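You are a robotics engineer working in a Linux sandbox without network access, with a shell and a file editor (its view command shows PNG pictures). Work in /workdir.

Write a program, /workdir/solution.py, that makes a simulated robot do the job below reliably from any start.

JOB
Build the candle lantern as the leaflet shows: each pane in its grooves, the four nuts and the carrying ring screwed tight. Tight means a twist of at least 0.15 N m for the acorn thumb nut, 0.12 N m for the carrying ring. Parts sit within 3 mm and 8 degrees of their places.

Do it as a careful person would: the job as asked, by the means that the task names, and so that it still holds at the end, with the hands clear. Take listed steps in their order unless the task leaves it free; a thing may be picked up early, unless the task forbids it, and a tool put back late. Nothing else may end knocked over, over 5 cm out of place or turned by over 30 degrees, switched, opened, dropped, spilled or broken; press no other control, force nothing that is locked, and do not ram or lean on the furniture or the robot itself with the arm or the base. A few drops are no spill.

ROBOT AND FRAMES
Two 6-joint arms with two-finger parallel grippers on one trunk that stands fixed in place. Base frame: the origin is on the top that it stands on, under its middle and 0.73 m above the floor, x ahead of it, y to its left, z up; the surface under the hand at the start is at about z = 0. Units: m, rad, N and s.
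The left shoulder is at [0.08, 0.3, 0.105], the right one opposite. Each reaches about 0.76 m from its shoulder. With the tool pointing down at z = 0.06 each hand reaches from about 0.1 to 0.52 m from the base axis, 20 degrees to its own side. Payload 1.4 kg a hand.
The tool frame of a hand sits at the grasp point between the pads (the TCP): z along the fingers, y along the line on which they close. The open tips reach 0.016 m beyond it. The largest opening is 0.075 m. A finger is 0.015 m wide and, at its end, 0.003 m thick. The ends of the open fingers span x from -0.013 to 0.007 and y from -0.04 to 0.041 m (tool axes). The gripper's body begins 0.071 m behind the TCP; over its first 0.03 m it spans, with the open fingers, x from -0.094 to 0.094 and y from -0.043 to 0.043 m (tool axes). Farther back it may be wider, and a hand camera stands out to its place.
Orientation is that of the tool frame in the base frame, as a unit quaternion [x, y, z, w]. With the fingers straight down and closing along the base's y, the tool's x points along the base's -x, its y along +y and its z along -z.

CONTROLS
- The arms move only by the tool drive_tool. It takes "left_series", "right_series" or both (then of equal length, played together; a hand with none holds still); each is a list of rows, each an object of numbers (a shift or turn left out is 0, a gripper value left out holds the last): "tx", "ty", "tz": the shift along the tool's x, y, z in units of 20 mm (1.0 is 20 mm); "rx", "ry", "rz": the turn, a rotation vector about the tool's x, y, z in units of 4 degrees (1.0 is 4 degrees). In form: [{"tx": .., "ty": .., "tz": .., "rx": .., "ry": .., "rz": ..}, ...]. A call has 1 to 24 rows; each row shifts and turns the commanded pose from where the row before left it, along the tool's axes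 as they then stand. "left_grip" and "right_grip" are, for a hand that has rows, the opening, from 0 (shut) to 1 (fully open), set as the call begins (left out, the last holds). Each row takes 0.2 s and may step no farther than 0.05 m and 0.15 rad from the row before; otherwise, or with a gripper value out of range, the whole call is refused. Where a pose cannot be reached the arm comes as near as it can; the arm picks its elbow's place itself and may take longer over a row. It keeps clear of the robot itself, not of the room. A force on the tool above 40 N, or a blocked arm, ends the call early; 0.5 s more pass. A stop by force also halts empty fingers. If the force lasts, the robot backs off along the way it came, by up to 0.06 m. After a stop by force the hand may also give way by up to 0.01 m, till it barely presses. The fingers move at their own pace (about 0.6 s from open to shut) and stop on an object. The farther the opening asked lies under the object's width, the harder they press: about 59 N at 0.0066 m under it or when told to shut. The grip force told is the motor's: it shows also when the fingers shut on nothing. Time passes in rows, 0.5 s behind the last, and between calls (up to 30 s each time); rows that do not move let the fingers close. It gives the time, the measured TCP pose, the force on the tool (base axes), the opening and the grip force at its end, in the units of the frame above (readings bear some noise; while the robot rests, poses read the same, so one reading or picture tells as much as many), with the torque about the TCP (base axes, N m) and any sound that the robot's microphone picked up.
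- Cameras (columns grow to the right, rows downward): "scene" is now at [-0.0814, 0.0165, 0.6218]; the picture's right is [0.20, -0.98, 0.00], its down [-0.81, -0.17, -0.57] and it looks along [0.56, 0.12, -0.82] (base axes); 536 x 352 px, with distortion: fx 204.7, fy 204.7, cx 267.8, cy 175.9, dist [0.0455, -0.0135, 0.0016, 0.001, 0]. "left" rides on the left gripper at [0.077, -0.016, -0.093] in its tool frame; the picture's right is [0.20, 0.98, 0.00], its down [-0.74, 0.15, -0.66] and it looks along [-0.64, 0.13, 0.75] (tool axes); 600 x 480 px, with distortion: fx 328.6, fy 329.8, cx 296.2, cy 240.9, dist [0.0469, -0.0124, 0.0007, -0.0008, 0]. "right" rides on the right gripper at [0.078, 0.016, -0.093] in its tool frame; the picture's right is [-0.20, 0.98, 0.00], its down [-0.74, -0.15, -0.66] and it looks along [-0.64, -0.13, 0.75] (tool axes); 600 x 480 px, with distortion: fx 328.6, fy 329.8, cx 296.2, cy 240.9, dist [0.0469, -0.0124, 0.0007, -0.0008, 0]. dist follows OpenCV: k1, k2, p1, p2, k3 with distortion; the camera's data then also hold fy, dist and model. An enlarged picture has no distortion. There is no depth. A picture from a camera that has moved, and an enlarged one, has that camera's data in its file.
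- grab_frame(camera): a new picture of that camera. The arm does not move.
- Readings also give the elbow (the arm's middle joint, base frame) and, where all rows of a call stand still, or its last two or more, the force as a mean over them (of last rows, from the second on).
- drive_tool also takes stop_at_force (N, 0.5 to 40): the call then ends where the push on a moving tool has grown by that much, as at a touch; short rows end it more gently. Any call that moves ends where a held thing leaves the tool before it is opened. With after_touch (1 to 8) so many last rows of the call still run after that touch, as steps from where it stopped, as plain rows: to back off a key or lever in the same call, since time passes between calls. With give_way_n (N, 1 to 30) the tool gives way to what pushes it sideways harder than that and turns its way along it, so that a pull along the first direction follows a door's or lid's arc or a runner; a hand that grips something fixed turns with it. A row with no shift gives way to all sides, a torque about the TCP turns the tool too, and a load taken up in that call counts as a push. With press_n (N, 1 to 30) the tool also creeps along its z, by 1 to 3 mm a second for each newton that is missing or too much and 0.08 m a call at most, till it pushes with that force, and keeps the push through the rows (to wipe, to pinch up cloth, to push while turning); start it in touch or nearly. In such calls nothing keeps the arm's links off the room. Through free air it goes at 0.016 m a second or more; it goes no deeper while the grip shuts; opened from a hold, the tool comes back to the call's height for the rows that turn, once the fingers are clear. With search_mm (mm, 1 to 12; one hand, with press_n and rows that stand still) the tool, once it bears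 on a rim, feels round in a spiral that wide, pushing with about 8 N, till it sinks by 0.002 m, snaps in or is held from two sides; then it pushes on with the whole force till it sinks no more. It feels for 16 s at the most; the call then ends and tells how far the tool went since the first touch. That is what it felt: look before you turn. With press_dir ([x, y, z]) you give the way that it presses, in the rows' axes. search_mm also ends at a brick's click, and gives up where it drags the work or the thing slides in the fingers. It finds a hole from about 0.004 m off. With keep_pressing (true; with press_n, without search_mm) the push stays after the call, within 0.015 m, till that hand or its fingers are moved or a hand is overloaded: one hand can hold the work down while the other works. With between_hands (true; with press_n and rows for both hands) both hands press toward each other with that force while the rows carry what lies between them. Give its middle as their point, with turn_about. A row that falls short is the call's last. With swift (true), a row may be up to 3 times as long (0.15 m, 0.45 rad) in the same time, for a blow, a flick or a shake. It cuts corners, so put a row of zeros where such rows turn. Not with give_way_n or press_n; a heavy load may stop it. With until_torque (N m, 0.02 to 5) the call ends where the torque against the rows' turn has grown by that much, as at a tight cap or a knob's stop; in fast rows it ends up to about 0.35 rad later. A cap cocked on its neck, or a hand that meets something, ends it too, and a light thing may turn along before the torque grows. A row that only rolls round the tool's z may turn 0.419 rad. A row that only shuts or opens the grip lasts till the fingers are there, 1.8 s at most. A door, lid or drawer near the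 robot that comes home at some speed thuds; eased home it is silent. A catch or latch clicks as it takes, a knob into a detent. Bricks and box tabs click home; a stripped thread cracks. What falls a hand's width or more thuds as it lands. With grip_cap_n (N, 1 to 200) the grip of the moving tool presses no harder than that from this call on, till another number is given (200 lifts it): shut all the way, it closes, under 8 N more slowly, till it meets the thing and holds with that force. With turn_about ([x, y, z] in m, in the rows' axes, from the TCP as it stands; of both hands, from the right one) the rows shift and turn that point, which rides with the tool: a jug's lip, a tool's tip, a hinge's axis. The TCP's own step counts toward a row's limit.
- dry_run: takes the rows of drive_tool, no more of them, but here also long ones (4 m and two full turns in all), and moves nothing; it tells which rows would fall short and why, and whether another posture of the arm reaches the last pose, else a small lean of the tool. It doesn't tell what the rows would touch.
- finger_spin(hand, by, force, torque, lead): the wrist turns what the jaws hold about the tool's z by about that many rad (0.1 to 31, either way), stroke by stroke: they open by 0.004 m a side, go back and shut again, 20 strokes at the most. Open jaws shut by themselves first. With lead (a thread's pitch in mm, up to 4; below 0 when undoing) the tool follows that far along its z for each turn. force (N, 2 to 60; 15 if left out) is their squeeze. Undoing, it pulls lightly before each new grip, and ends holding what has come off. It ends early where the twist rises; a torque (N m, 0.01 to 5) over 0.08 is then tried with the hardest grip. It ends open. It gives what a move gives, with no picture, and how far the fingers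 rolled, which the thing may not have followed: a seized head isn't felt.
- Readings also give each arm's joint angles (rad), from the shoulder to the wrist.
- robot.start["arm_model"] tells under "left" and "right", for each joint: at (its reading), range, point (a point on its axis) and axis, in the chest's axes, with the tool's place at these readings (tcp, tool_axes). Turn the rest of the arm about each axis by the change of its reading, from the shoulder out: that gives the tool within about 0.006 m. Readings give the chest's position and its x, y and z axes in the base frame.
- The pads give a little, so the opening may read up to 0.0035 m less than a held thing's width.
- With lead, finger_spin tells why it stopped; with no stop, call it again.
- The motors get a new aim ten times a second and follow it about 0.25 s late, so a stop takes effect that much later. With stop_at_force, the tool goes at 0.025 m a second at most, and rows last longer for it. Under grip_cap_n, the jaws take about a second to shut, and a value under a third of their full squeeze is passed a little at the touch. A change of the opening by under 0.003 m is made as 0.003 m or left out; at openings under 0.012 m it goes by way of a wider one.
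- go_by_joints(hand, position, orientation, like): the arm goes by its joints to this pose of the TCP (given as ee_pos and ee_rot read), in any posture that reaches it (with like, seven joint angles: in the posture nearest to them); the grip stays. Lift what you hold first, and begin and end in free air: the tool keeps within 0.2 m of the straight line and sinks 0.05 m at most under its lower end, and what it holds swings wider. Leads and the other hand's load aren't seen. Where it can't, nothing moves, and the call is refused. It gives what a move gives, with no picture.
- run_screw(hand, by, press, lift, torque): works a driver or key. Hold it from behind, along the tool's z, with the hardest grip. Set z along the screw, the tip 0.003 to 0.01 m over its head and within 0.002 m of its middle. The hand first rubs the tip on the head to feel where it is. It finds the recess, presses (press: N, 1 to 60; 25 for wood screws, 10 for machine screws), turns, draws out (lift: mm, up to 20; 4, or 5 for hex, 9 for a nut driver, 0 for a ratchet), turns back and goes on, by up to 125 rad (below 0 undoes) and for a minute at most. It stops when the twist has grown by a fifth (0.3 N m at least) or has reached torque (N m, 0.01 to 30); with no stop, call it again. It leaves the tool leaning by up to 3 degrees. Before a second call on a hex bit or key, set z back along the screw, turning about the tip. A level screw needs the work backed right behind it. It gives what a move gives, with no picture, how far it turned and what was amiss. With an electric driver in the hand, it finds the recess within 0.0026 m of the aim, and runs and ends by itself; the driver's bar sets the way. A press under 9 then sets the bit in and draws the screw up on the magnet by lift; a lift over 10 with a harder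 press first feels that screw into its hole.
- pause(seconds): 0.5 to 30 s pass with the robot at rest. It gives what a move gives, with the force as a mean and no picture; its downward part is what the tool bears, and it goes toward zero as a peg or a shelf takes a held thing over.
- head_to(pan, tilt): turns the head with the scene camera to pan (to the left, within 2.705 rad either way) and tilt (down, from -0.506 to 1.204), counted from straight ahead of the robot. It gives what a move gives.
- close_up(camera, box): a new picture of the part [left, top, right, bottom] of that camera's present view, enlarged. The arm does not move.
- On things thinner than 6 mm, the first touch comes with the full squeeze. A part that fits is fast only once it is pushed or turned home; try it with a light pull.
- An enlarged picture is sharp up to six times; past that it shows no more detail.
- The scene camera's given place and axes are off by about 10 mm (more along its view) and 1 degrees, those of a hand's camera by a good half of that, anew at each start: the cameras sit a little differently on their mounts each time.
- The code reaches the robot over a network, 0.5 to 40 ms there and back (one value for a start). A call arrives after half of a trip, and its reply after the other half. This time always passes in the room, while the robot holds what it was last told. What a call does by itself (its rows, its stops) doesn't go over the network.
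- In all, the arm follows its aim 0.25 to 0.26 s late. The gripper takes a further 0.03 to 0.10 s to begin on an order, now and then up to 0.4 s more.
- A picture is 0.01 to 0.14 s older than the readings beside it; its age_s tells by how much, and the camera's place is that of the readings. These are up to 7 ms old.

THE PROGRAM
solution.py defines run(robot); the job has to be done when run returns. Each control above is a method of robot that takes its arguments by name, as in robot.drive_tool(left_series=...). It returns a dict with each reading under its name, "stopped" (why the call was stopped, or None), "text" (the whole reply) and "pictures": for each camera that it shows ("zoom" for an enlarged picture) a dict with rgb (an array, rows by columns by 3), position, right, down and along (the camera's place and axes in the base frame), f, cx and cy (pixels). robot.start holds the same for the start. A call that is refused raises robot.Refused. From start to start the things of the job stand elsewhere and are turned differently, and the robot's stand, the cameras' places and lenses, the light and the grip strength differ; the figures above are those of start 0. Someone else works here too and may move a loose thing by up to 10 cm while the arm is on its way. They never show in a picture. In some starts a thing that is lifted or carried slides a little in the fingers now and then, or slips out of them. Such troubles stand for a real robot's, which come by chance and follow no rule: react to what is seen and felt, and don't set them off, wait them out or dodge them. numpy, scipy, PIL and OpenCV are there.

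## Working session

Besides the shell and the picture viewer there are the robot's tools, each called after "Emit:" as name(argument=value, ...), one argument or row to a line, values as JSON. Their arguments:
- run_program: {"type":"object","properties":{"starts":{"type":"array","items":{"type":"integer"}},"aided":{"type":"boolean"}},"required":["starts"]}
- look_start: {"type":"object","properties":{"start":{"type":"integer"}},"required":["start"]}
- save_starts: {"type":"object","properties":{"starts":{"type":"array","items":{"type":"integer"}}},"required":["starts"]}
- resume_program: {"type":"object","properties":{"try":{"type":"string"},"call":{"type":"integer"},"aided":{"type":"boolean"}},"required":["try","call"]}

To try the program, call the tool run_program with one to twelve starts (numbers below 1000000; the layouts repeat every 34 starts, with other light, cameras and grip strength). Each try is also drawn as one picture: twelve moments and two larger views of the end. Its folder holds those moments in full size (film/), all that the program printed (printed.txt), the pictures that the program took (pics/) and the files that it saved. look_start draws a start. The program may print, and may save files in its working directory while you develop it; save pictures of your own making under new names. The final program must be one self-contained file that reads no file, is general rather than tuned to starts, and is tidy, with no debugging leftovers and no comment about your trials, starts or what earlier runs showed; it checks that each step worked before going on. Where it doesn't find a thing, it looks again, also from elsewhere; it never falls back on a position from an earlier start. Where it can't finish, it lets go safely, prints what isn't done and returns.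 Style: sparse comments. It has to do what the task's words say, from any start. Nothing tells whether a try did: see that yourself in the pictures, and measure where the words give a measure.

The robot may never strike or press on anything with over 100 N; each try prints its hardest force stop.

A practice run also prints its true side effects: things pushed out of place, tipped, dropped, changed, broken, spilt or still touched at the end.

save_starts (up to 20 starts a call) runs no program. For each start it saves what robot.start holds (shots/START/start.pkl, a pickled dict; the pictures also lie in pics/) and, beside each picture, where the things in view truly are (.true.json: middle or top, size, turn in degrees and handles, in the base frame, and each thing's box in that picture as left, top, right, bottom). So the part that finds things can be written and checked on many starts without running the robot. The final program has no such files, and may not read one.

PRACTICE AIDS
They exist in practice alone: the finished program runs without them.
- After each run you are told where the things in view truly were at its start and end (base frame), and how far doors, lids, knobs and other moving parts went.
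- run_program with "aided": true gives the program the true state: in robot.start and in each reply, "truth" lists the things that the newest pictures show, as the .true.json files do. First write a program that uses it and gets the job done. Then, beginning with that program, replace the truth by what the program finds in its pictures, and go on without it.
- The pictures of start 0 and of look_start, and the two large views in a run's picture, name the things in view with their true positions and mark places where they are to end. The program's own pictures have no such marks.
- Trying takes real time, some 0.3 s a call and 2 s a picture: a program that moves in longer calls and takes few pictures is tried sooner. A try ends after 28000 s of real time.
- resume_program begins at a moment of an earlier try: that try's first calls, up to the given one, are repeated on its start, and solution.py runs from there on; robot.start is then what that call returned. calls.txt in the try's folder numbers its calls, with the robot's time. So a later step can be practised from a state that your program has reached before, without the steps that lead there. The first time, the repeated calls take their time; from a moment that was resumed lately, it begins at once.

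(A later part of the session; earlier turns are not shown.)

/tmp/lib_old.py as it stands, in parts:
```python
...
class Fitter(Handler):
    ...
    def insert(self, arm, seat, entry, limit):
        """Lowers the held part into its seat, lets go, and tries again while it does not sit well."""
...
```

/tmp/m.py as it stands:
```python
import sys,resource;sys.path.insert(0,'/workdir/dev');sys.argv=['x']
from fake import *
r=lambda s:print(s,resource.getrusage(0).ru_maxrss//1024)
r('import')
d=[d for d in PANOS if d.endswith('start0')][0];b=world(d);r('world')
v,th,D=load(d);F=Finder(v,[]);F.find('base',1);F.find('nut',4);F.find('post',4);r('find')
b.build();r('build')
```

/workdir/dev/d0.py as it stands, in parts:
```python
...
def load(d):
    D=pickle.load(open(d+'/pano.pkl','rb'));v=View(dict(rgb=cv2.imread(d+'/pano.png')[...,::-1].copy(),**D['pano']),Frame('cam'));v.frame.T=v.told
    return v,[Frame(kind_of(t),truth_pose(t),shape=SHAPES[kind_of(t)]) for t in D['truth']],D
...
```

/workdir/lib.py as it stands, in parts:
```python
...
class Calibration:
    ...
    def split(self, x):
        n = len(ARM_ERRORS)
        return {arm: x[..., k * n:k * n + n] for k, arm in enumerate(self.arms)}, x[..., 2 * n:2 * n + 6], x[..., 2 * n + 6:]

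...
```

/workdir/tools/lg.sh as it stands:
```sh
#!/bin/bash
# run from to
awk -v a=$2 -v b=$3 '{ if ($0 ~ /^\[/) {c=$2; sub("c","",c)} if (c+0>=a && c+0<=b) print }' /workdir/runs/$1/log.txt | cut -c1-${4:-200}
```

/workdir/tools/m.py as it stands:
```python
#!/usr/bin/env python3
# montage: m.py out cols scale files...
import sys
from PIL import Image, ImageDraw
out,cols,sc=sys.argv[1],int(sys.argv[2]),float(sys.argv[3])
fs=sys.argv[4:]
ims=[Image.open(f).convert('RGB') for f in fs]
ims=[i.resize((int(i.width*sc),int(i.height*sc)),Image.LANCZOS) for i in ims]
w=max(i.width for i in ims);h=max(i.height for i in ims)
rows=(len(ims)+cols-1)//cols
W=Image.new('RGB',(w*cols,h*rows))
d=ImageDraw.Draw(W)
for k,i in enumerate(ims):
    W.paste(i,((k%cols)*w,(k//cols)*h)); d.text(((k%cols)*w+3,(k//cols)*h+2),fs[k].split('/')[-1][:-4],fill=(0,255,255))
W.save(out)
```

View /tmp/a.png

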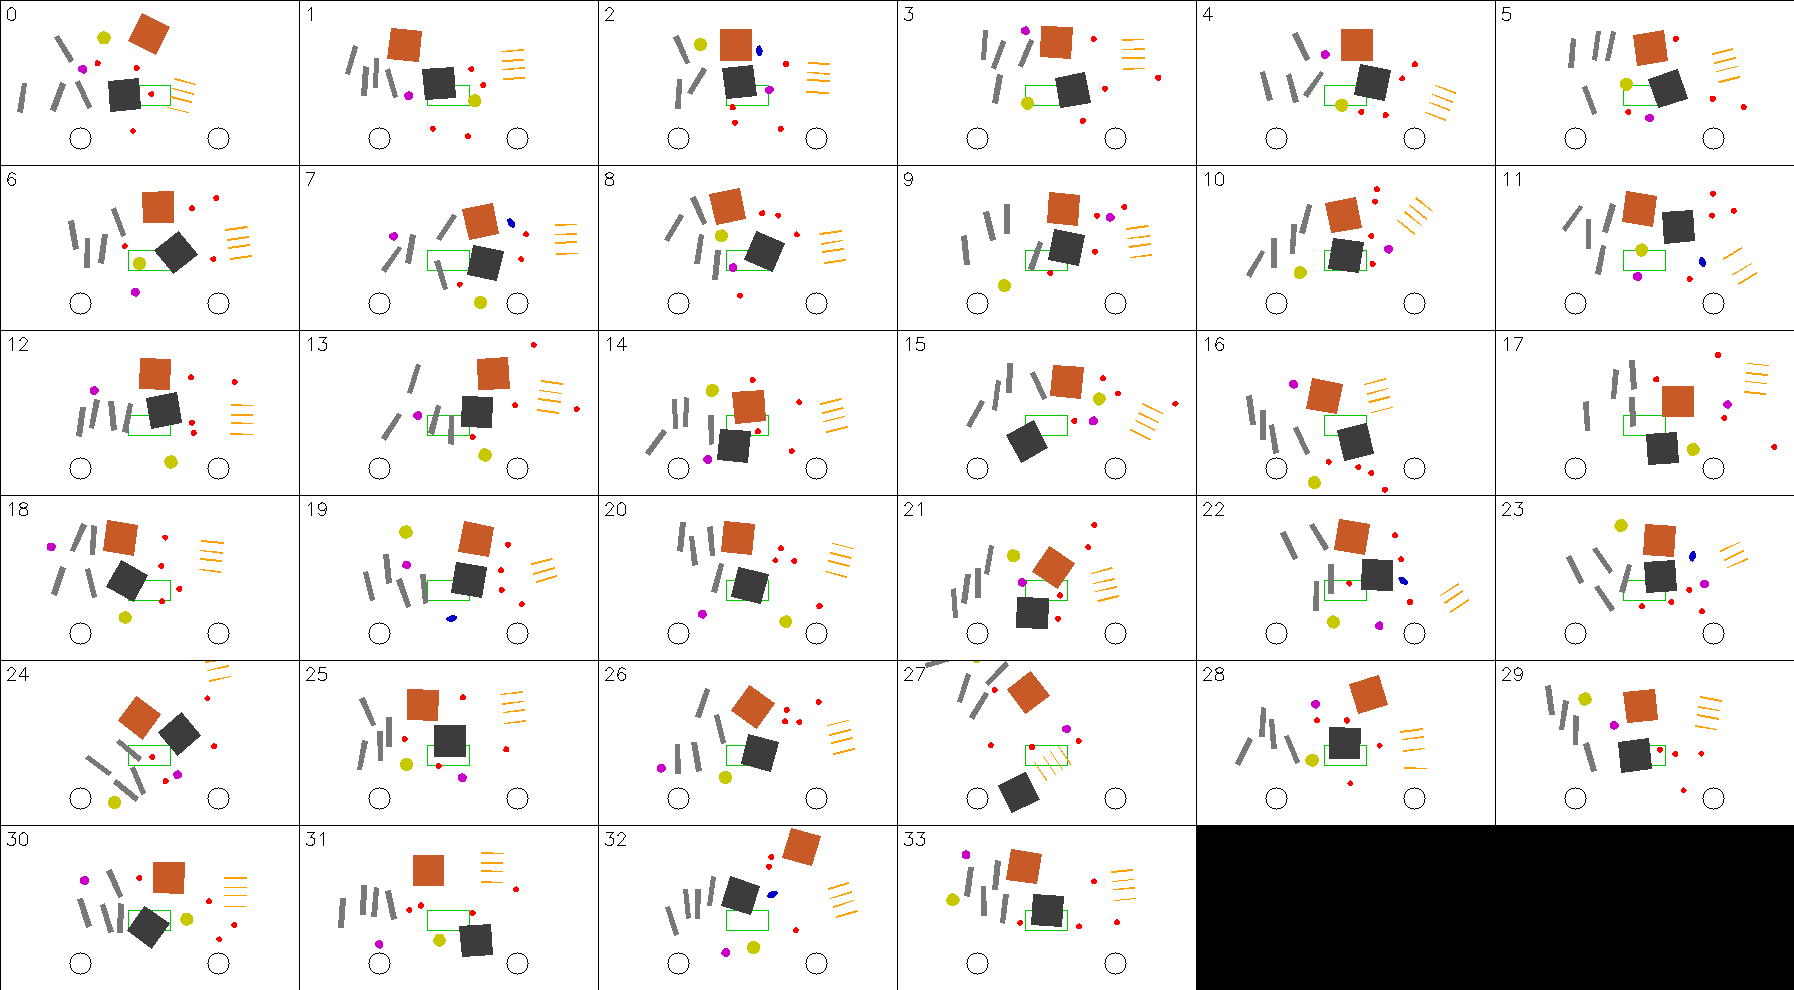

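View /tmp/b.png

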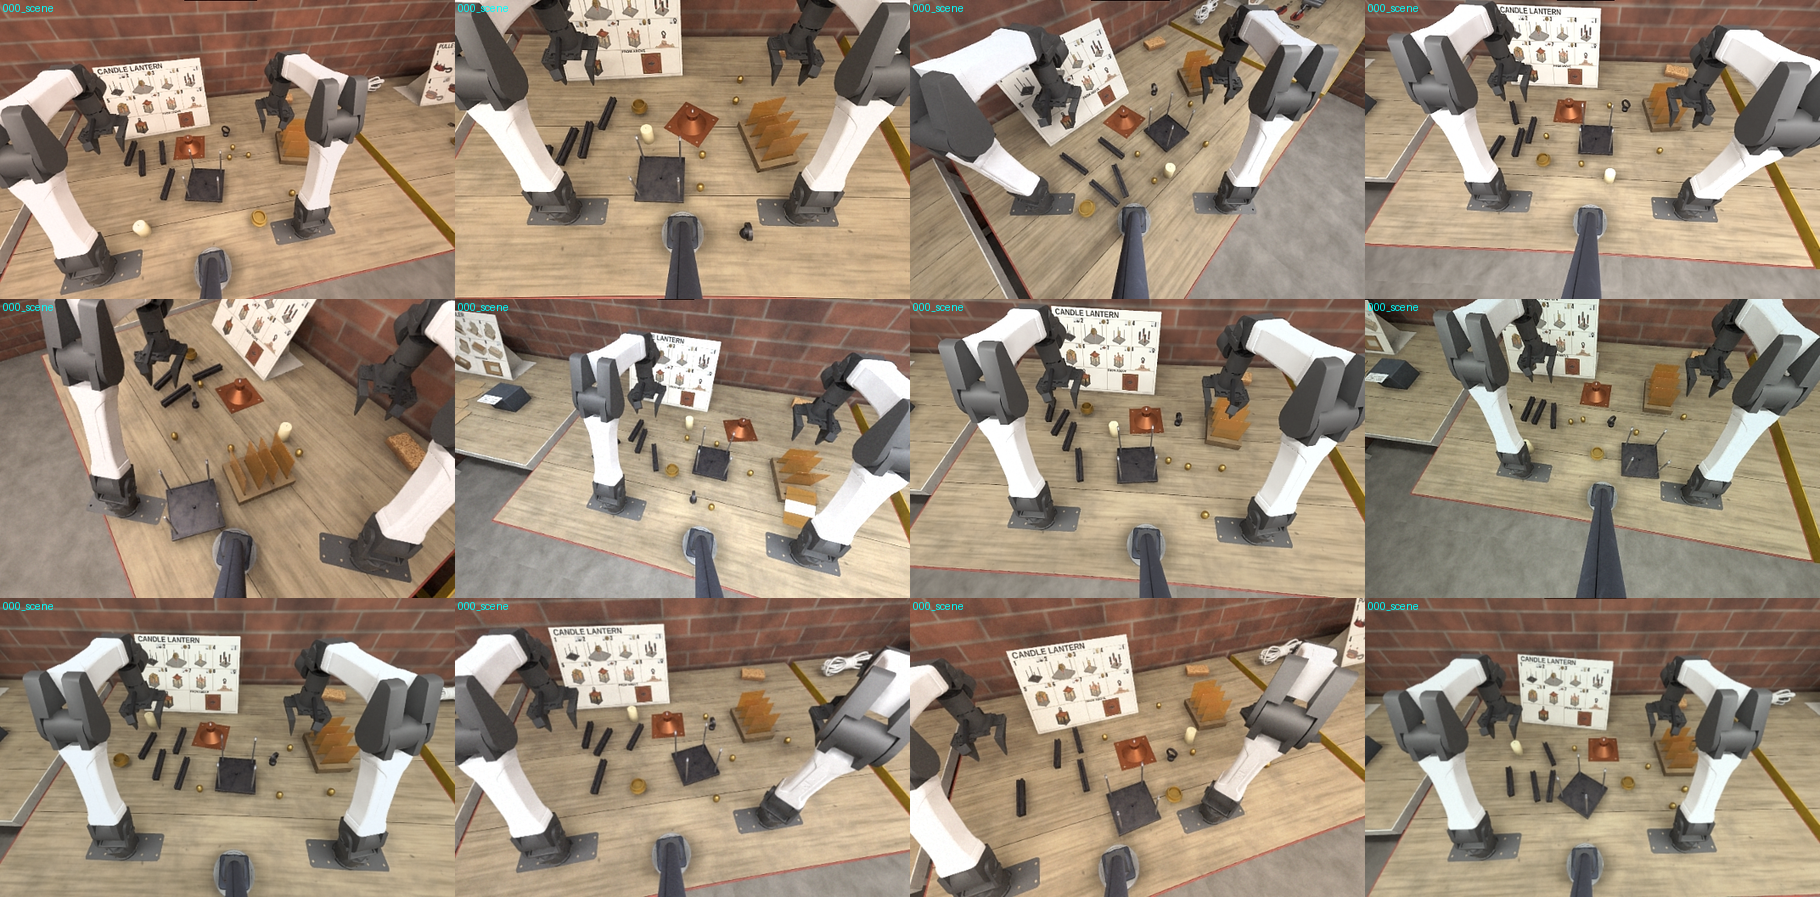

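```bash
cd /workdir && for d in runs/04[0-4]_*; do echo $d $(ls $d | grep ck_ | sort -t_ -k2 -n | head -1) $(ls $d | grep -c ck_); done | column -c 200; cat dev/d0.py; cat src/30_vision.py | sed -n 1,300p | grep -n "def \|class "; python3 - <<'E'
import pickle
s=pickle.load(open('/workdir/shots/21/start.pkl','rb'))
print([ (j['range']) for j in s['arm_model']['right']['joints']] if 'joints' in s['arm_model']['right'] else s['arm_model']['right'])
print(s.keys()); print(s['text'][:1500])
E
```

```text
from util import *
import glob
KINDS = dict(base="base", socket="socket", candle="wax", post="post", pane="pane", roof="roof", nut="nut", ring="ring")
def kind_of(t): return [k for k, w in KINDS.items() if w in t["name"].split()][0]
def truth_pose(t):
    k = kind_of(t); x, y, z = t["centre"]; yaw = t.get("yaw", 0) * DEG
    if k == "post": return flat(x, y, yaw + PI / 2, z) @ turn(Y, PI / 2) @ shift(z=-POST_LENGTH / 2)
    return flat(x, y, yaw, 0.006 if k == "pane" else 0)
def load(d):
    D=pickle.load(open(d+'/pano.pkl','rb'));v=View(dict(rgb=cv2.imread(d+'/pano.png')[...,::-1].copy(),**D['pano']),Frame('cam'));v.frame.T=v.told
    return v,[Frame(kind_of(t),truth_pose(t),shape=SHAPES[kind_of(t)]) for t in D['truth']],D
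PANOS=[f[:-9] for f in sorted(glob.glob('/workdir/runs/01[34]*/pano.pkl'))]
if __name__=='__main__':
    S={}
    for d in PANOS:
        v,th,D=load(d);some=[t for t in th if t.name in('base','post','roof','socket','candle')]
        fit=Fit([v],[some],{v.frame:spread(6,6,12,.8,.8,.8)});print(d[-7:],round(fit.quality(*some),2),fit.x*fit.sigmas*[1e3,1e3,1e3,57,57,57])
        L=np.log(cv2.GaussianBlur(v.rgb.astype(np.float32),(0,0),1)+10)
        x,y=grid(np.arange(0,.55,.01),np.arange(-.5,.5,.01));P=v.sample(v.project(np.c_[x,y,0*x])[None],L)[0];tb=np.median(P,0)
        F=lambda p:np.c_[p.mean(1),p[:,0]-p[:,1],p[:,1]-p[:,2]]
        S.setdefault('table',[]).append(F(P-tb))
        for t in th:
            c=t.shape.cloud;m=c.mean(0)
            if t.name=='base':c=c[c[:,2]<.023];m=c.mean(0)
            S.setdefault(t.name,[]).append(F(v.sample(v.project(apply(t.pose,m+.6*(c-m)))[None],L)[0]-tb))
    for k,a in S.items(): print(k,*[np.percentile(np.vstack(a)[:,i],[5,25,50,75,95]) for i in range(3)])
10:class View:
13:    def __init__(self, picture, frame):
24:    def tones(self):
29:    def bright(self):
32:    def pixel(self, local):
41:    def project(self, points):
44:    def inside(self, uv, border=3):
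47:    def on_level(self, uv, z):
55:    def sample(self, uv, image=None):
63:class Solids:
66:    def __init__(self, frames, wider=(), clear=AMBER):
74:    def cast(self, eye, points):
89:def visible_outline(body, eye, solids, margin=0.0012):
109:class Trace:
112:    def __init__(self, view, body, solids):
120:    def project(self):
135:    def jacobian(self, frames):
144:    def strength(self, offsets, one_edge=False):
160:    def likeness(self, offsets):
166:    def match(self, middle, width):
180:    def miss(self):
183:    def weight(self, width):
187:    def agreement(self):
191:def rough_offsets(traces, frames, scales, rng):
216:class Fit:
223:    def __init__(self, views, groups, free, others=(), searches=(1, 1, 2.5, 0.5, 1.5, 0.5)):
240:    def descend(self, views, groups, others, scale, rng):
257:    def solve(self, tolerance):
266:    def move(self, x):
273:    def undo(self, *frames):
278:    def quality(self, *bodies, view=None):
283:    def doubt(self, body, other, point):
292:    def information(self, view, *bodies):
{'at': [0.00332, 0.43633, 0.0, 1.25734, 1.44531, 1.56818, 0.00628], 'range': [[-2.58309, 3.01942], [-1.53589, 2.05949], [0.0, 0.0], [0.03491, 3.05433], [-1.53589, 1.53589], [0.03491, 3.10669], [-2.05949, 2.05949]], 'point': [[0.06, -0.3, -0.0409], [0.08, -0.2999, 0.0], [0.08, -0.2999, 0.0], [0.1916, -0.2995, 0.2393], [0.4421, -0.2987, 0.2688], [0.4818, -0.2986, 0.1949], [0.4424, -0.2986, 0.1595]], 'axis': [[0.0, 0.0, 1.0], [-0.0034, 1.0, 0.0], [0.0, 0.0, 0.0], [-0.0034, 1.0, 0.0], [-0.0034, 1.0, 0.0], [-1.0, -0.0034, -0.0027], [0.0027, 0.0027, -1.0]], 'slides': [False, False, False, False, False, False, False], 'tcp': [0.3987, -0.2981, 0.0284], 'tool_axes': [[-1.0, 0.003, -0.0027], [0.003, 1.0, 0.0027], [0.0027, 0.0027, -1.0]]}
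dict_keys(['stopped', 'text', 'clock', 'left_ee_pos', 'left_ee_rot', 'left_ft_force', 'left_ft_torque', 'left_finger_gap', 'left_finger_force', 'left_joint angles', 'left_elbow', 'right_ee_pos', 'right_ee_rot', 'right_ft_force', 'right_ft_torque', 'right_finger_gap', 'right_finger_force', 'right_joint angles', 'right_elbow', 'chest position', 'chest axes', 'head pan, tilt', 'pictures', 'arm_model'])
clock: 0.0
left_ee_pos: [0.3971, 0.2976, 0.1347]
left_ee_rot: [-0.001, 1.0, -0.002, -0.002]
left_ft_force: [-0.1, -0.5, 0.7]
left_ft_torque: [-0.01, 0.0, -0.01]
left_finger_gap: 0.0749
left_finger_force: 0.1
left_joint angles: [0.005, 0.436, 0.0, 1.253, 1.456, 1.567, 0.007]
left_elbow: [0.192, 0.2989, 0.3439]
right_ee_pos: [0.3986, -0.298, 0.1334]
right_ee_rot: [0.002, 1.0, 0.002, 0.002]
right_ft_force: [-2.3, -0.2, 0.2]
right_ft_torque: [0.0, -0.03, 0.01]
right_finger_gap: 0.0749
right_finger_force: 0.0
right_joint angles: [0.003, 0.436, 0.0, 1.257, 1.445, 1.567, 0.007]
right_elbow: [0.1919, -0.2999, 0.344]
chest position: [0.0, -0.0001, 0.1049]
chest axes: [[1.0, 0.0, 0.0], [0.0, 1.0, 0.0], [0.0, 0.0, 1.0]]
head pan, tilt: [0.01, 1.086]bash: column: command not found
```

```bash
cd /workdir && grep -h "!!" runs/04[0-4]_*/log.txt | sed 's/^ *!! [0-9]* //' | sed 's/[0-9]\+\(\.[0-9]\+\)\?/#/g' | cut -c1-330 | sort | uniq -c | sort -rn | head -20; grep -n "robot's body\|itself" runs/044_start21/log.txt | head -5 | cut -c1-600
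```

```text
    212 drive_tool stopped in row # (right hand): the torque grew by the amount asked; the commanded pose is now the measured one []
    133 drive_tool stopped in row # (left hand): the torque grew by the amount asked; the commanded pose is now the measured one []
     17 drive_tool stopped in row # (left hand): the held thing left the tool; the commanded pose is now the measured one []
     13 drive_tool None ["right hand out of reach, approached as far as the arm can: row # (row #: the arm would meet the robot's body; short by # m and # rad)"]
     11 drive_tool None ['right hand out of reach, approached as far as the arm can: row # (row #: joint # at its end (# is at the shoulder); short by # m and # rad)']
     10 drive_tool stopped in row # (right hand): the force on the tool passed its limit at # N (the readings are from after the stop); the commanded pose is now the measured one []
     10 drive_tool None ['left hand out of reach, approached as far as the arm can: row # (row #: joint # at its end (# is at the shoulder); short by # m and # rad)']
      5 drive_tool stopped in row # (right hand): the held thing left the tool; the commanded pose is now the measured one []
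      4 drive_tool stopped in row # (left hand): the force on the tool passed its limit at # N (the readings are from after the stop); the commanded pose is now the measured one []
      4 drive_tool None ["left hand out of reach, approached as far as the arm can: row # (row #: the arm would meet the robot's body; short by # m and # rad)"]
      2 drive_tool None ["left hand out of reach, approached as far as the arm can: row # (row #: the arm can't take that pose from this posture; short by # m and # rad)"]
      1 drive_tool stopped in row # (right hand): the arm was blocked (upper arm on something outside); the commanded pose is now the measured one []
      1 drive_tool None ["right hand out of reach, approached as far as the arm can: row # (row #: the arm can't take that pose from this posture; short by # m and # rad)"]
573:   !! 1210 drive_tool None ["right hand out of reach, approached as far as the arm can: row 3 (row 3: the arm would meet the robot's body; short by 0.004 m and 0.0 rad)"]
588:   !! 1237 drive_tool None ["right hand out of reach, approached as far as the arm can: row 3 (row 3: the arm would meet the robot's body; short by 0.005 m and 0.0 rad)"]
607:   !! 1272 drive_tool None ["right hand out of reach, approached as far as the arm can: row 4 (row 4: the arm would meet the robot's body; short by 0.004 m and 0.0 rad)"]
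609:   !! 1273 drive_tool None ["right hand out of reach, approached as far as the arm can: row 1 (row 1: the arm would meet the robot's body; short by 0.003 m and 0.0 rad)"]
610:   !! 1274 drive_tool None ["right hand out of reach, approached as far as the arm can: row 1 (row 1: the arm would meet the robot's body; short by 0.007 m and 0.0 rad)"]
```

```bash
cd /workdir && for d in runs/04[0-4]_*; do echo -n "$(basename $d):$(ls $d | grep ck_ | sort -t_ -k2 -n | head -1 | tr -dc 0-9):$(ls $d | grep -c ck_) "; done; echo; sed -n 185,299p src/30_vision.py; grep -c "robot's body" runs/04*/log.txt | grep -v ":0"; tools/lg.sh 044_start21 1195 1240 260
```

```text
040_start0:64:24 040_start10:65:23 040_start13:61:19 040_start16:65:7 040_start18:63:23 040_start2:64:13 040_start3:63:22 040_start4:64:19 040_start5:63:23 040_start7:65:21 040_start9:64:22 041_start0:65:1 041_start10:64:1 041_start2:64:1 041_start3:63:1 041_start5:64:1 041_start9:64:1 042_start10:64:2 042_start14:65:2 042_start2:64:1 042_start3:63:2 042_start5:64:6 042_start9:64:2 043_start35:62:23 043_start36:63:6 043_start37:63:24 043_start40:64:21 043_start42:64:21 043_start43:64:23 043_start45:65:24 043_start46:63:24 043_start48:65:24 043_start49:64:24 043_start51:63:3 043_start53:64:23 044_start20:68:10 044_start21:69:21 044_start22:70:24 044_start23:69:24 044_start24:67:7 044_start25:68:11 044_start26:69:23 044_start27::0 044_start28:68:11 044_start29:68:10 044_start30:69:18 044_start31::0 
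        return share * self.sure / (1 + (self.miss() / width) ** 2) ** 2

    def agreement(self):
        return (self.sure > 0.3) & (abs(self.miss()) < np.maximum(2.5, 0.4 * MM * norm(self.slope) / self.sigma))


def rough_offsets(traces, frames, scales, rng):
    """Searches the uncertain poses for the one whose outline lies best on the picture's edges."""
    J = np.vstack([t.jacobian(frames) for t in traces]) @ scales
    U, S, _ = np.linalg.svd(J, full_matrices=False)
    modes = (U * S)[:, :6]
    reach = min(3 * np.percentile(norm(modes), 80) + 3, 150)
    offsets = np.linspace(-reach, reach, int(min(2 * reach, 100)) + 1)
    step = offsets[1] - offsets[0]
    table = np.vstack([t.likeness(offsets) for t in traces]).astype(np.float32)
    table -= 0.7 * cv2.blur(table, (15, 1))
    leverage = np.cumsum(np.sum(U[:, :6] ** 2 * np.minimum(1, abs(modes).max(0)), 1))
    use = np.searchsorted(leverage, (np.arange(160) + 0.5) / 160 * leverage[-1])
    best, scale = np.zeros((1, modes.shape[1])), 1.1
    for count, keep in ((900, 10), (60, 6), (70, 4), (70, 2), (90, 1)):
        x = (best[:, None] + scale * rng.normal(size=(len(best), count, modes.shape[1]))).reshape(-1, modes.shape[1])
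        x = np.r_[best, x]
        blur = max(0.6, 0.2 * scale * np.median(norm(modes)) / step)
        smooth = np.pad(cv2.GaussianBlur(table[use], (0, 1), blur), ((0, 0), (1, 1)))
        index = np.clip(np.rint((x @ modes[use].T + reach) / step) + 1, 0, len(offsets) + 1).astype(int)
        score = smooth[np.arange(len(use)), index].mean(1)
        score -= 0.012 * abs(score.max()) * np.sum(x * x, 1)
        best, scale = x[np.argsort(-score)[:keep]], scale * 0.42
    return np.split(modes @ best[0], np.cumsum([len(t.uv) for t in traces])[:-1])


class Fit:
    """Moves the free frames so that the bodies' outlines match the views.

    groups: lists of bodies that are searched for together; free: {frame: its standard deviations or twists};
    searches: how widely to search in each try, as long as the match is poor.
    """

    def __init__(self, views, groups, free, others=(), searches=(1, 1, 2.5, 0.5, 1.5, 0.5)):
        self.frames = list(free)
        self.scales = block_diag(*(s if s.ndim > 1 else np.diag(s) for s in free.values()))
        self.before = [f.T for f in self.frames]
        self.x, self.traces = np.zeros(len(self.scales)), []
        results = []
        for k, scale in enumerate(searches):
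            if k % 2 == 0:
                self.move(0 * self.x)
            self.descend(views, groups, others, scale, np.random.default_rng(k))
            qualities = [self.quality(*g) for g in groups]
            results.append((np.mean(qualities) - 0.002 * self.x @ self.x, self.x, self.traces, self.covariance))
            if min(qualities) > 0.84:
                break
        _, x, self.traces, self.covariance = max(results, key=lambda result: result[0])
        self.move(x)

    def descend(self, views, groups, others, scale, rng):
        bodies = [b for g in groups for b in g]
        blockers = [f for f in others if f not in bodies]
        for round_, width in enumerate((4, 4, 3, 2.5, 2.5)):
            if round_ in (0, 2):
                solids = Solids(bodies + blockers, blockers)
                self.traces = [t for t in (Trace(v, b, solids) for v in views for b in bodies) if len(t.uv) > 3]
            middles = {}
            for view, group in itertools.product(views, groups) if round_ == 0 else ():
                some = [t for t in self.traces if t.view is view and t.body in group]
                if sum(len(t.uv) for t in some) > 12:
                    middles.update(zip(some, rough_offsets(some, self.frames, scale * self.scales, rng)))
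            for t in self.traces:
                t.match(middles.get(t, 0), width)
            for tolerance in (30, 8, 3) if middles else (width, 2):
                self.solve(tolerance)

    def solve(self, tolerance):
        A, b = np.eye(len(self.x)), -self.x
        for t in self.traces:
            J = t.jacobian(self.frames) @ self.scales / t.sigma[:, None]
            weighted = J.T * t.weight(tolerance)
            A, b = A + weighted @ J, b + weighted @ t.miss()
        self.covariance = self.scales @ np.linalg.inv(A) @ self.scales.T
        self.move(self.x + np.linalg.solve(A, b))

    def move(self, x):
        self.x = x
        for f, T, twist in zip(self.frames, self.before, (self.scales @ x).reshape(-1, 6)):
            f.T = T @ from_twist(twist)
        for t in self.traces:
            t.project()

    def undo(self, *frames):
        for f, T in zip(self.frames, self.before):
            if f in frames or not frames:
                f.T = T

    def quality(self, *bodies, view=None):
        """The share of the expected outline that the pictures show."""
        some = [t for t in self.traces if t.body in bodies and view in (None, t.view)]
        return sum(t.agreement().sum() for t in some) / (sum((t.agreement() | ~t.faint).sum() for t in some) + 4)

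    def doubt(self, body, other, point):
        """The level direction in which a point of the body is least certain relative to the other, and by how much."""
        blocks = []
        for f in self.frames:
            a = f.pose[:2, :3] * (body.under(f) - other.under(f))
            blocks.append(np.c_[a, np.cross(apply(inv(f.pose), point), a)])
        values, vectors = np.linalg.eigh(np.hstack(blocks) @ self.covariance @ np.hstack(blocks).T)
        return np.sqrt(values[1]), np.r_[vectors[:, 1], 0]

    def information(self, view, *bodies):
        """What the view tells about the pose of its camera relative to the bodies."""
        A = np.zeros((6, 6))
        for t in self.traces:
            if t.view is view and t.body in bodies:
                J = t.jacobian([view.frame]) / t.sigma[:, None]
                A += J.T * t.weight(2) @ J
        return A
runs/043_start51/log.txt:4
runs/044_start21/log.txt:10
runs/044_start24/log.txt:3
[921 c1197 5176s cpu162] stroke 59 20.8 15 5.93 True -0.04 -0.09 11.7 [-4.  -4.8  0.8]
[922 c1203 5193s cpu164] sits nut 0.826 [ 0.03  0.09 -0.05 -0.21 -0.01 -0.82]
[923 c1203 5193s cpu164] done advance so1 ca1 po4 pa4 ro1 nu4 ri0
[924 c1203 5193s cpu164] plan ring 0.352 right [0.3, 0.38, 1.25, 1.52]
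[925 c1205 5203s cpu164] locate ring 0.88 [ 1.06  0.82 -0.    0.01 -0.    0.24] [ 0.11 -0.56 -0.86  0.32  0.07 -0.3 ]
[928 c1208 5206s cpu164] locate ring 0.866 [-0.09 -0.48  0.    0.   -0.   -0.02] [ 0.32  0.31  0.4   0.02  0.02 -0.02]
   !! 1210 drive_tool None ["right hand out of reach, approached as far as the arm can: row 3 (row 3: the arm would meet the robot's body; short by 0.004 m and 0.0 rad)"]
[930 c1210 5208s cpu164] near grip [-6.49  0.18 -5.34 -0.31  0.08 -0.11]
[931 c1210 5208s cpu164] at grip [-6.49  0.18 -5.34 -0.31  0.08 -0.11]
[932 c1212 5210s cpu165] TROUBLE the ring was missed by the fingers
[933 c1221 5225s cpu166] base False 0.872 [ 0.06  0.19  0.08 -0.02 -0.06 -0.06]
[939 c1221 5227s cpu168] survey {'roof': 0, 'pane': 0, 'post': 0, 'socket': 0, 'candle': 0, 'ring': 1, 'nut': 0}
[940 c1222 5232s cpu169] examine ring
[941 c1222 5232s cpu169] TROUBLE the table is out of sight
[942 c1229 5238s cpu169] base False 0.882 [ 0.02 -0.01  0.07 -0.01 -0.03  0.01]
[948 c1229 5240s cpu172] survey {'roof': 0, 'pane': 0, 'post': 0, 'socket': 0, 'candle': 0, 'ring': 1, 'nut': 0}
[949 c1232 5259s cpu174] examine ring
[959 c1232 5261s cpu175] examined ring [ 0.01 -0.16  0.01] 0.02
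[960 c1232 5261s cpu175] plan ring 0.319 right [0.3, 0.38, 1.25, 1.52]
[961 c1234 5271s cpu176] locate ring 0.89 [ 0.54  0.5  -0.    0.01 -0.    0.84] [-0.1  -0.35 -0.59  0.27  0.05 -0.2 ]
[963 c1236 5274s cpu176] locate ring 0.858 [-0.06 -0.21  0.    0.   -0.   -0.2 ] [ 0.14  0.13  0.19  0.03  0.03 -0.03]
   !! 1237 drive_tool None ["right hand out of reach, approached as far as the arm can: row 3 (row 3: the arm would meet the robot's body; short by 0.005 m and 0.0 rad)"]
[965 c1237 5275s cpu176] near grip [-6.86 -0.59 -6.28  0.07  0.06 -0.29]
[966 c1237 5275s cpu176] at grip [-6.86 -0.59 -6.28  0.07  0.06 -0.29]
[967 c1239 5279s cpu176] TROUBLE the ring was missed by the fingers
```

```bash
cd /workdir && ls runs/044_start27/pics | head -30; ls runs/044_start24/pics | head -14; cat runs/044_start27/pics/00*_scene.json | head -c 700; echo; head -12 runs/044_start27/calls.txt | cut -c1-200; cat runs/044_start27/log.txt | cut -c1-220 | head -20; cat dev/util.py | head -30
```

```text
000_left.json
000_left.png
000_right.json
000_right.png
000_scene.json
000_scene.png
008_scene.json
008_scene.png
009_scene.json
009_scene.png
010_zoom.json
010_zoom.png
011_zoom.json
011_zoom.png
012_zoom.json
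012_zoom.png
013_zoom.json
013_zoom.png
014_zoom.json
014_zoom.png
015_zoom.json
015_zoom.png
016_zoom.json
016_zoom.png
018_zoom.json
018_zoom.png
022_zoom.json
022_zoom.png
024_zoom.json
024_zoom.png
000_left.json
000_left.png
000_right.json
000_right.png
000_scene.json
000_scene.png
008_scene.json
008_scene.png
009_scene.json
009_scene.png
010_zoom.json
010_zoom.png
011_zoom.json
011_zoom.png
{"position": [-0.0856, 0.0154, 0.6172], "right": [0.2027, -0.9792, 0.0], "down": [-0.8363, -0.1731, -0.5203], "along": [0.5095, 0.1055, -0.854], "f": 271.9, "cx": 267.8, "cy": 175.9, "fy": 271.9, "dist": [0.0455, -0.0135, 0.0016, 0.001, 0], "model": "radial", "age_s": 0.032}{"position": [-0.0861, 0.0, 0.6152], "right": [0.0007, -1.0, 0.0], "down": [-0.868, -0.0006, -0.4965], "along": [0.4965, 0.0003, -0.868], "f": 271.9, "cx": 267.8, "cy": 175.9, "fy": 271.9, "dist": [0.0455, -0.0135, 0.0016, 0.001, 0], "model": "radial", "age_s": 0.038}{"position": [-0.0861, 0.0, 0.6152], "right": [0.0006, -1.0, 0.0], "down": [-0.868, -0.0006, -0.4965], "along": [0.4965, 0.0003, -0.868], "f": 271.9, "cx": 2
1 5.4 s drive_tool
2 6.3 s drive_tool
3 11.7 s drive_tool
4 12.6 s drive_tool
5 13.8 s head_to
6 13.8 s grab_frame
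7 13.9 s grab_frame
8 13.9 s close_up
9 14.0 s close_up
10 14.1 s close_up
11 14.2 s close_up
12 14.2 s close_up
[37 c13 70s cpu21] survey {'roof': 1, 'pane': 4, 'post': 4, 'socket': 1, 'candle': 0, 'ring': 1, 'nut': 4}
[49 c37 168s cpu25] stays base 0.732 1.18
[50 c38 169s cpu25] stays roof 0.951 1.27
   !! 39 drive_tool stopped in row 13 (right hand): the force on the tool passed its limit at 51 N (the readings are from after the stop); the commanded pose is now the measured one []
[51 c39 179s cpu27] TROUBLE the right arm was stopped in row 13 (right hand): the force on the tool passed its limit at 51 N (the readings are from after the stop); the commanded pose is now the measured one
[52 c47 191s cpu28] base False 0.587 [-0.03  2.32 -0.   -0.02 -0.   -1.69]
[53 c47 197s cpu33] base True 0.647 [ 3.86 -2.58 -0.   -0.   -0.    3.44]
[82 c47 214s cpu44] survey {'roof': 1, 'pane': 4, 'post': 4, 'socket': 1, 'candle': 1, 'ring': 1, 'nut': 4}
[83 c54 236s cpu44] base False 0.659 [-0.04  0.01  0.    0.   -0.    0.02]
[112 c54 262s cpu56] survey {'roof': 1, 'pane': 4, 'post': 4, 'socket': 1, 'candle': 1, 'ring': 1, 'nut': 4}
[124 c78 347s cpu59] stays base 0.671 0.528
[125 c79 349s cpu59] stays roof 0.933 1.606
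   !! 80 drive_tool stopped in row 13 (right hand): the force on the tool passed its limit at 46 N (the readings are from after the stop); the commanded pose is now the measured one []
[126 c80 357s cpu62] TROUBLE the right arm was stopped in row 13 (right hand): the force on the tool passed its limit at 46 N (the readings are from after the stop); the commanded pose is now the measured one
[127 c88 368s cpu62] base False 0.67 [ 0.08  0.49 -0.    0.03  0.01 -0.04]
[156 c88 377s cpu71] survey {'roof': 1, 'pane': 4, 'post': 4, 'socket': 1, 'candle': 1, 'ring': 1, 'nut': 4}
[157 c95 396s cpu72] base False 0.659 [-0.32 -0.06 -0.    0.02  0.    0.04]
[185 c95 416s cpu80] survey {'roof': 1, 'pane': 4, 'post': 4, 'socket': 1, 'candle': 1, 'ring': 1, 'nut': 4}
[197 c119 507s cpu83] stays base 0.68 0.576
[198 c120 509s cpu83] stays roof 0.933 1.891
import sys; sys.path.insert(0,'/workdir')
from lib import *
import pickle
from PIL import Image
np.set_printoptions(precision=2,suppress=True,linewidth=200)
def overlay(fit,view,sc=1,crop=False,gamma=0.7):
    im=cv2.resize((255*(view.rgb/255)**gamma).astype(np.uint8),None,fx=sc,fy=sc,interpolation=cv2.INTER_CUBIC)
    U=[]
    for t in fit.traces:
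        if t.view is view:
            U.append(t.uv)
            for p,a in zip(t.uv,t.agreement()): cv2.circle(im,tuple(np.round(((p+0.5)*sc-0.5)*4).astype(int)),4,(0,255,0) if a else (255,0,0),-1,cv2.LINE_AA,2)
    if crop and U:
        U=np.vstack(U)*sc;a=np.maximum(U.min(0)-25,0).astype(int);b=(U.max(0)+25).astype(int);im=im[a[1]:b[1],a[0]:b[0]]
    return im
def montage(ims,cols,f='/tmp/a.png'):
    w=max(i.shape[1] for i in ims);h=max(i.shape[0] for i in ims);W=np.zeros((h*((len(ims)+cols-1)//cols),w*cols,3),np.uint8)
    for k,i in enumerate(ims): W[k//cols*h:k//cols*h+i.shape[0],k%cols*w:k%cols*w+i.shape[1]]=i
    Image.fromarray(W).save(f)
def mmdeg(x): return np.r_[x[:3]*1000,x[3:]/DEG]
def readpose(r,side):
    T=shift(*r[side+'_ee_pos']);T[:3,:3]=Rotation.from_quat(r[side+'_ee_rot']).as_matrix();return T
from scipy.spatial import cKDTree
def refine(build,p0,sig,cases,its=6,width=4,names=None,prior=None):
    """cases: list of (views, bodies(to get shape), free dict, others). params in mm."""
    p=np.array(p0,float);n=len(p);sig=np.array(sig,float)
    for it in range(its):
        S=build(p);SP=[build(p+0.03*e) for e in np.eye(n)];A=np.diag(1/sig**2);b=-(p-p0)/sig**2;Q=[];fits=[]
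        for views,bodies,free,others in cases:
            for o in bodies:o.shape=S
```

```bash
cd /workdir && cat > dev/w0.py <<'E'
import glob,re,json
def wholes():
    out={}
    for d in sorted(glob.glob('/workdir/runs/04[0-4]_*')):
        n=int(d.split('start')[-1]);fs=sorted(glob.glob(d+'/pics/0*_scene.png'))
        if len(fs)>2: out.setdefault(n,fs[2])
    return out
if __name__=='__main__':
    print(' '.join(v for k,v in sorted(wholes().items())))
E
python3 tools/m.py /tmp/a.png 6 0.58 $(python3 dev/w0.py); python3 -c "
import sys;sys.path.insert(0,'dev')
from w0 import *
print([(k,round(json.load(open(v[:-3]+'json'))['f'])) for k,v in sorted(wholes().items())])"
```

```text
[(0, 205), (2, 236), (3, 236), (4, 261), (5, 220), (7, 249), (9, 242), (10, 238), (13, 275), (14, 219), (16, 215), (18, 270), (20, 212), (21, 260), (22, 199), (23, 259), (24, 211), (25, 210), (26, 272), (27, 272), (28, 207), (29, 232), (30, 213), (31, 199), (35, 256), (36, 270), (37, 255), (40, 268), (42, 240), (43, 255), (45, 257), (46, 206), (48, 220), (49, 238), (51, 215), (53, 201)]
```

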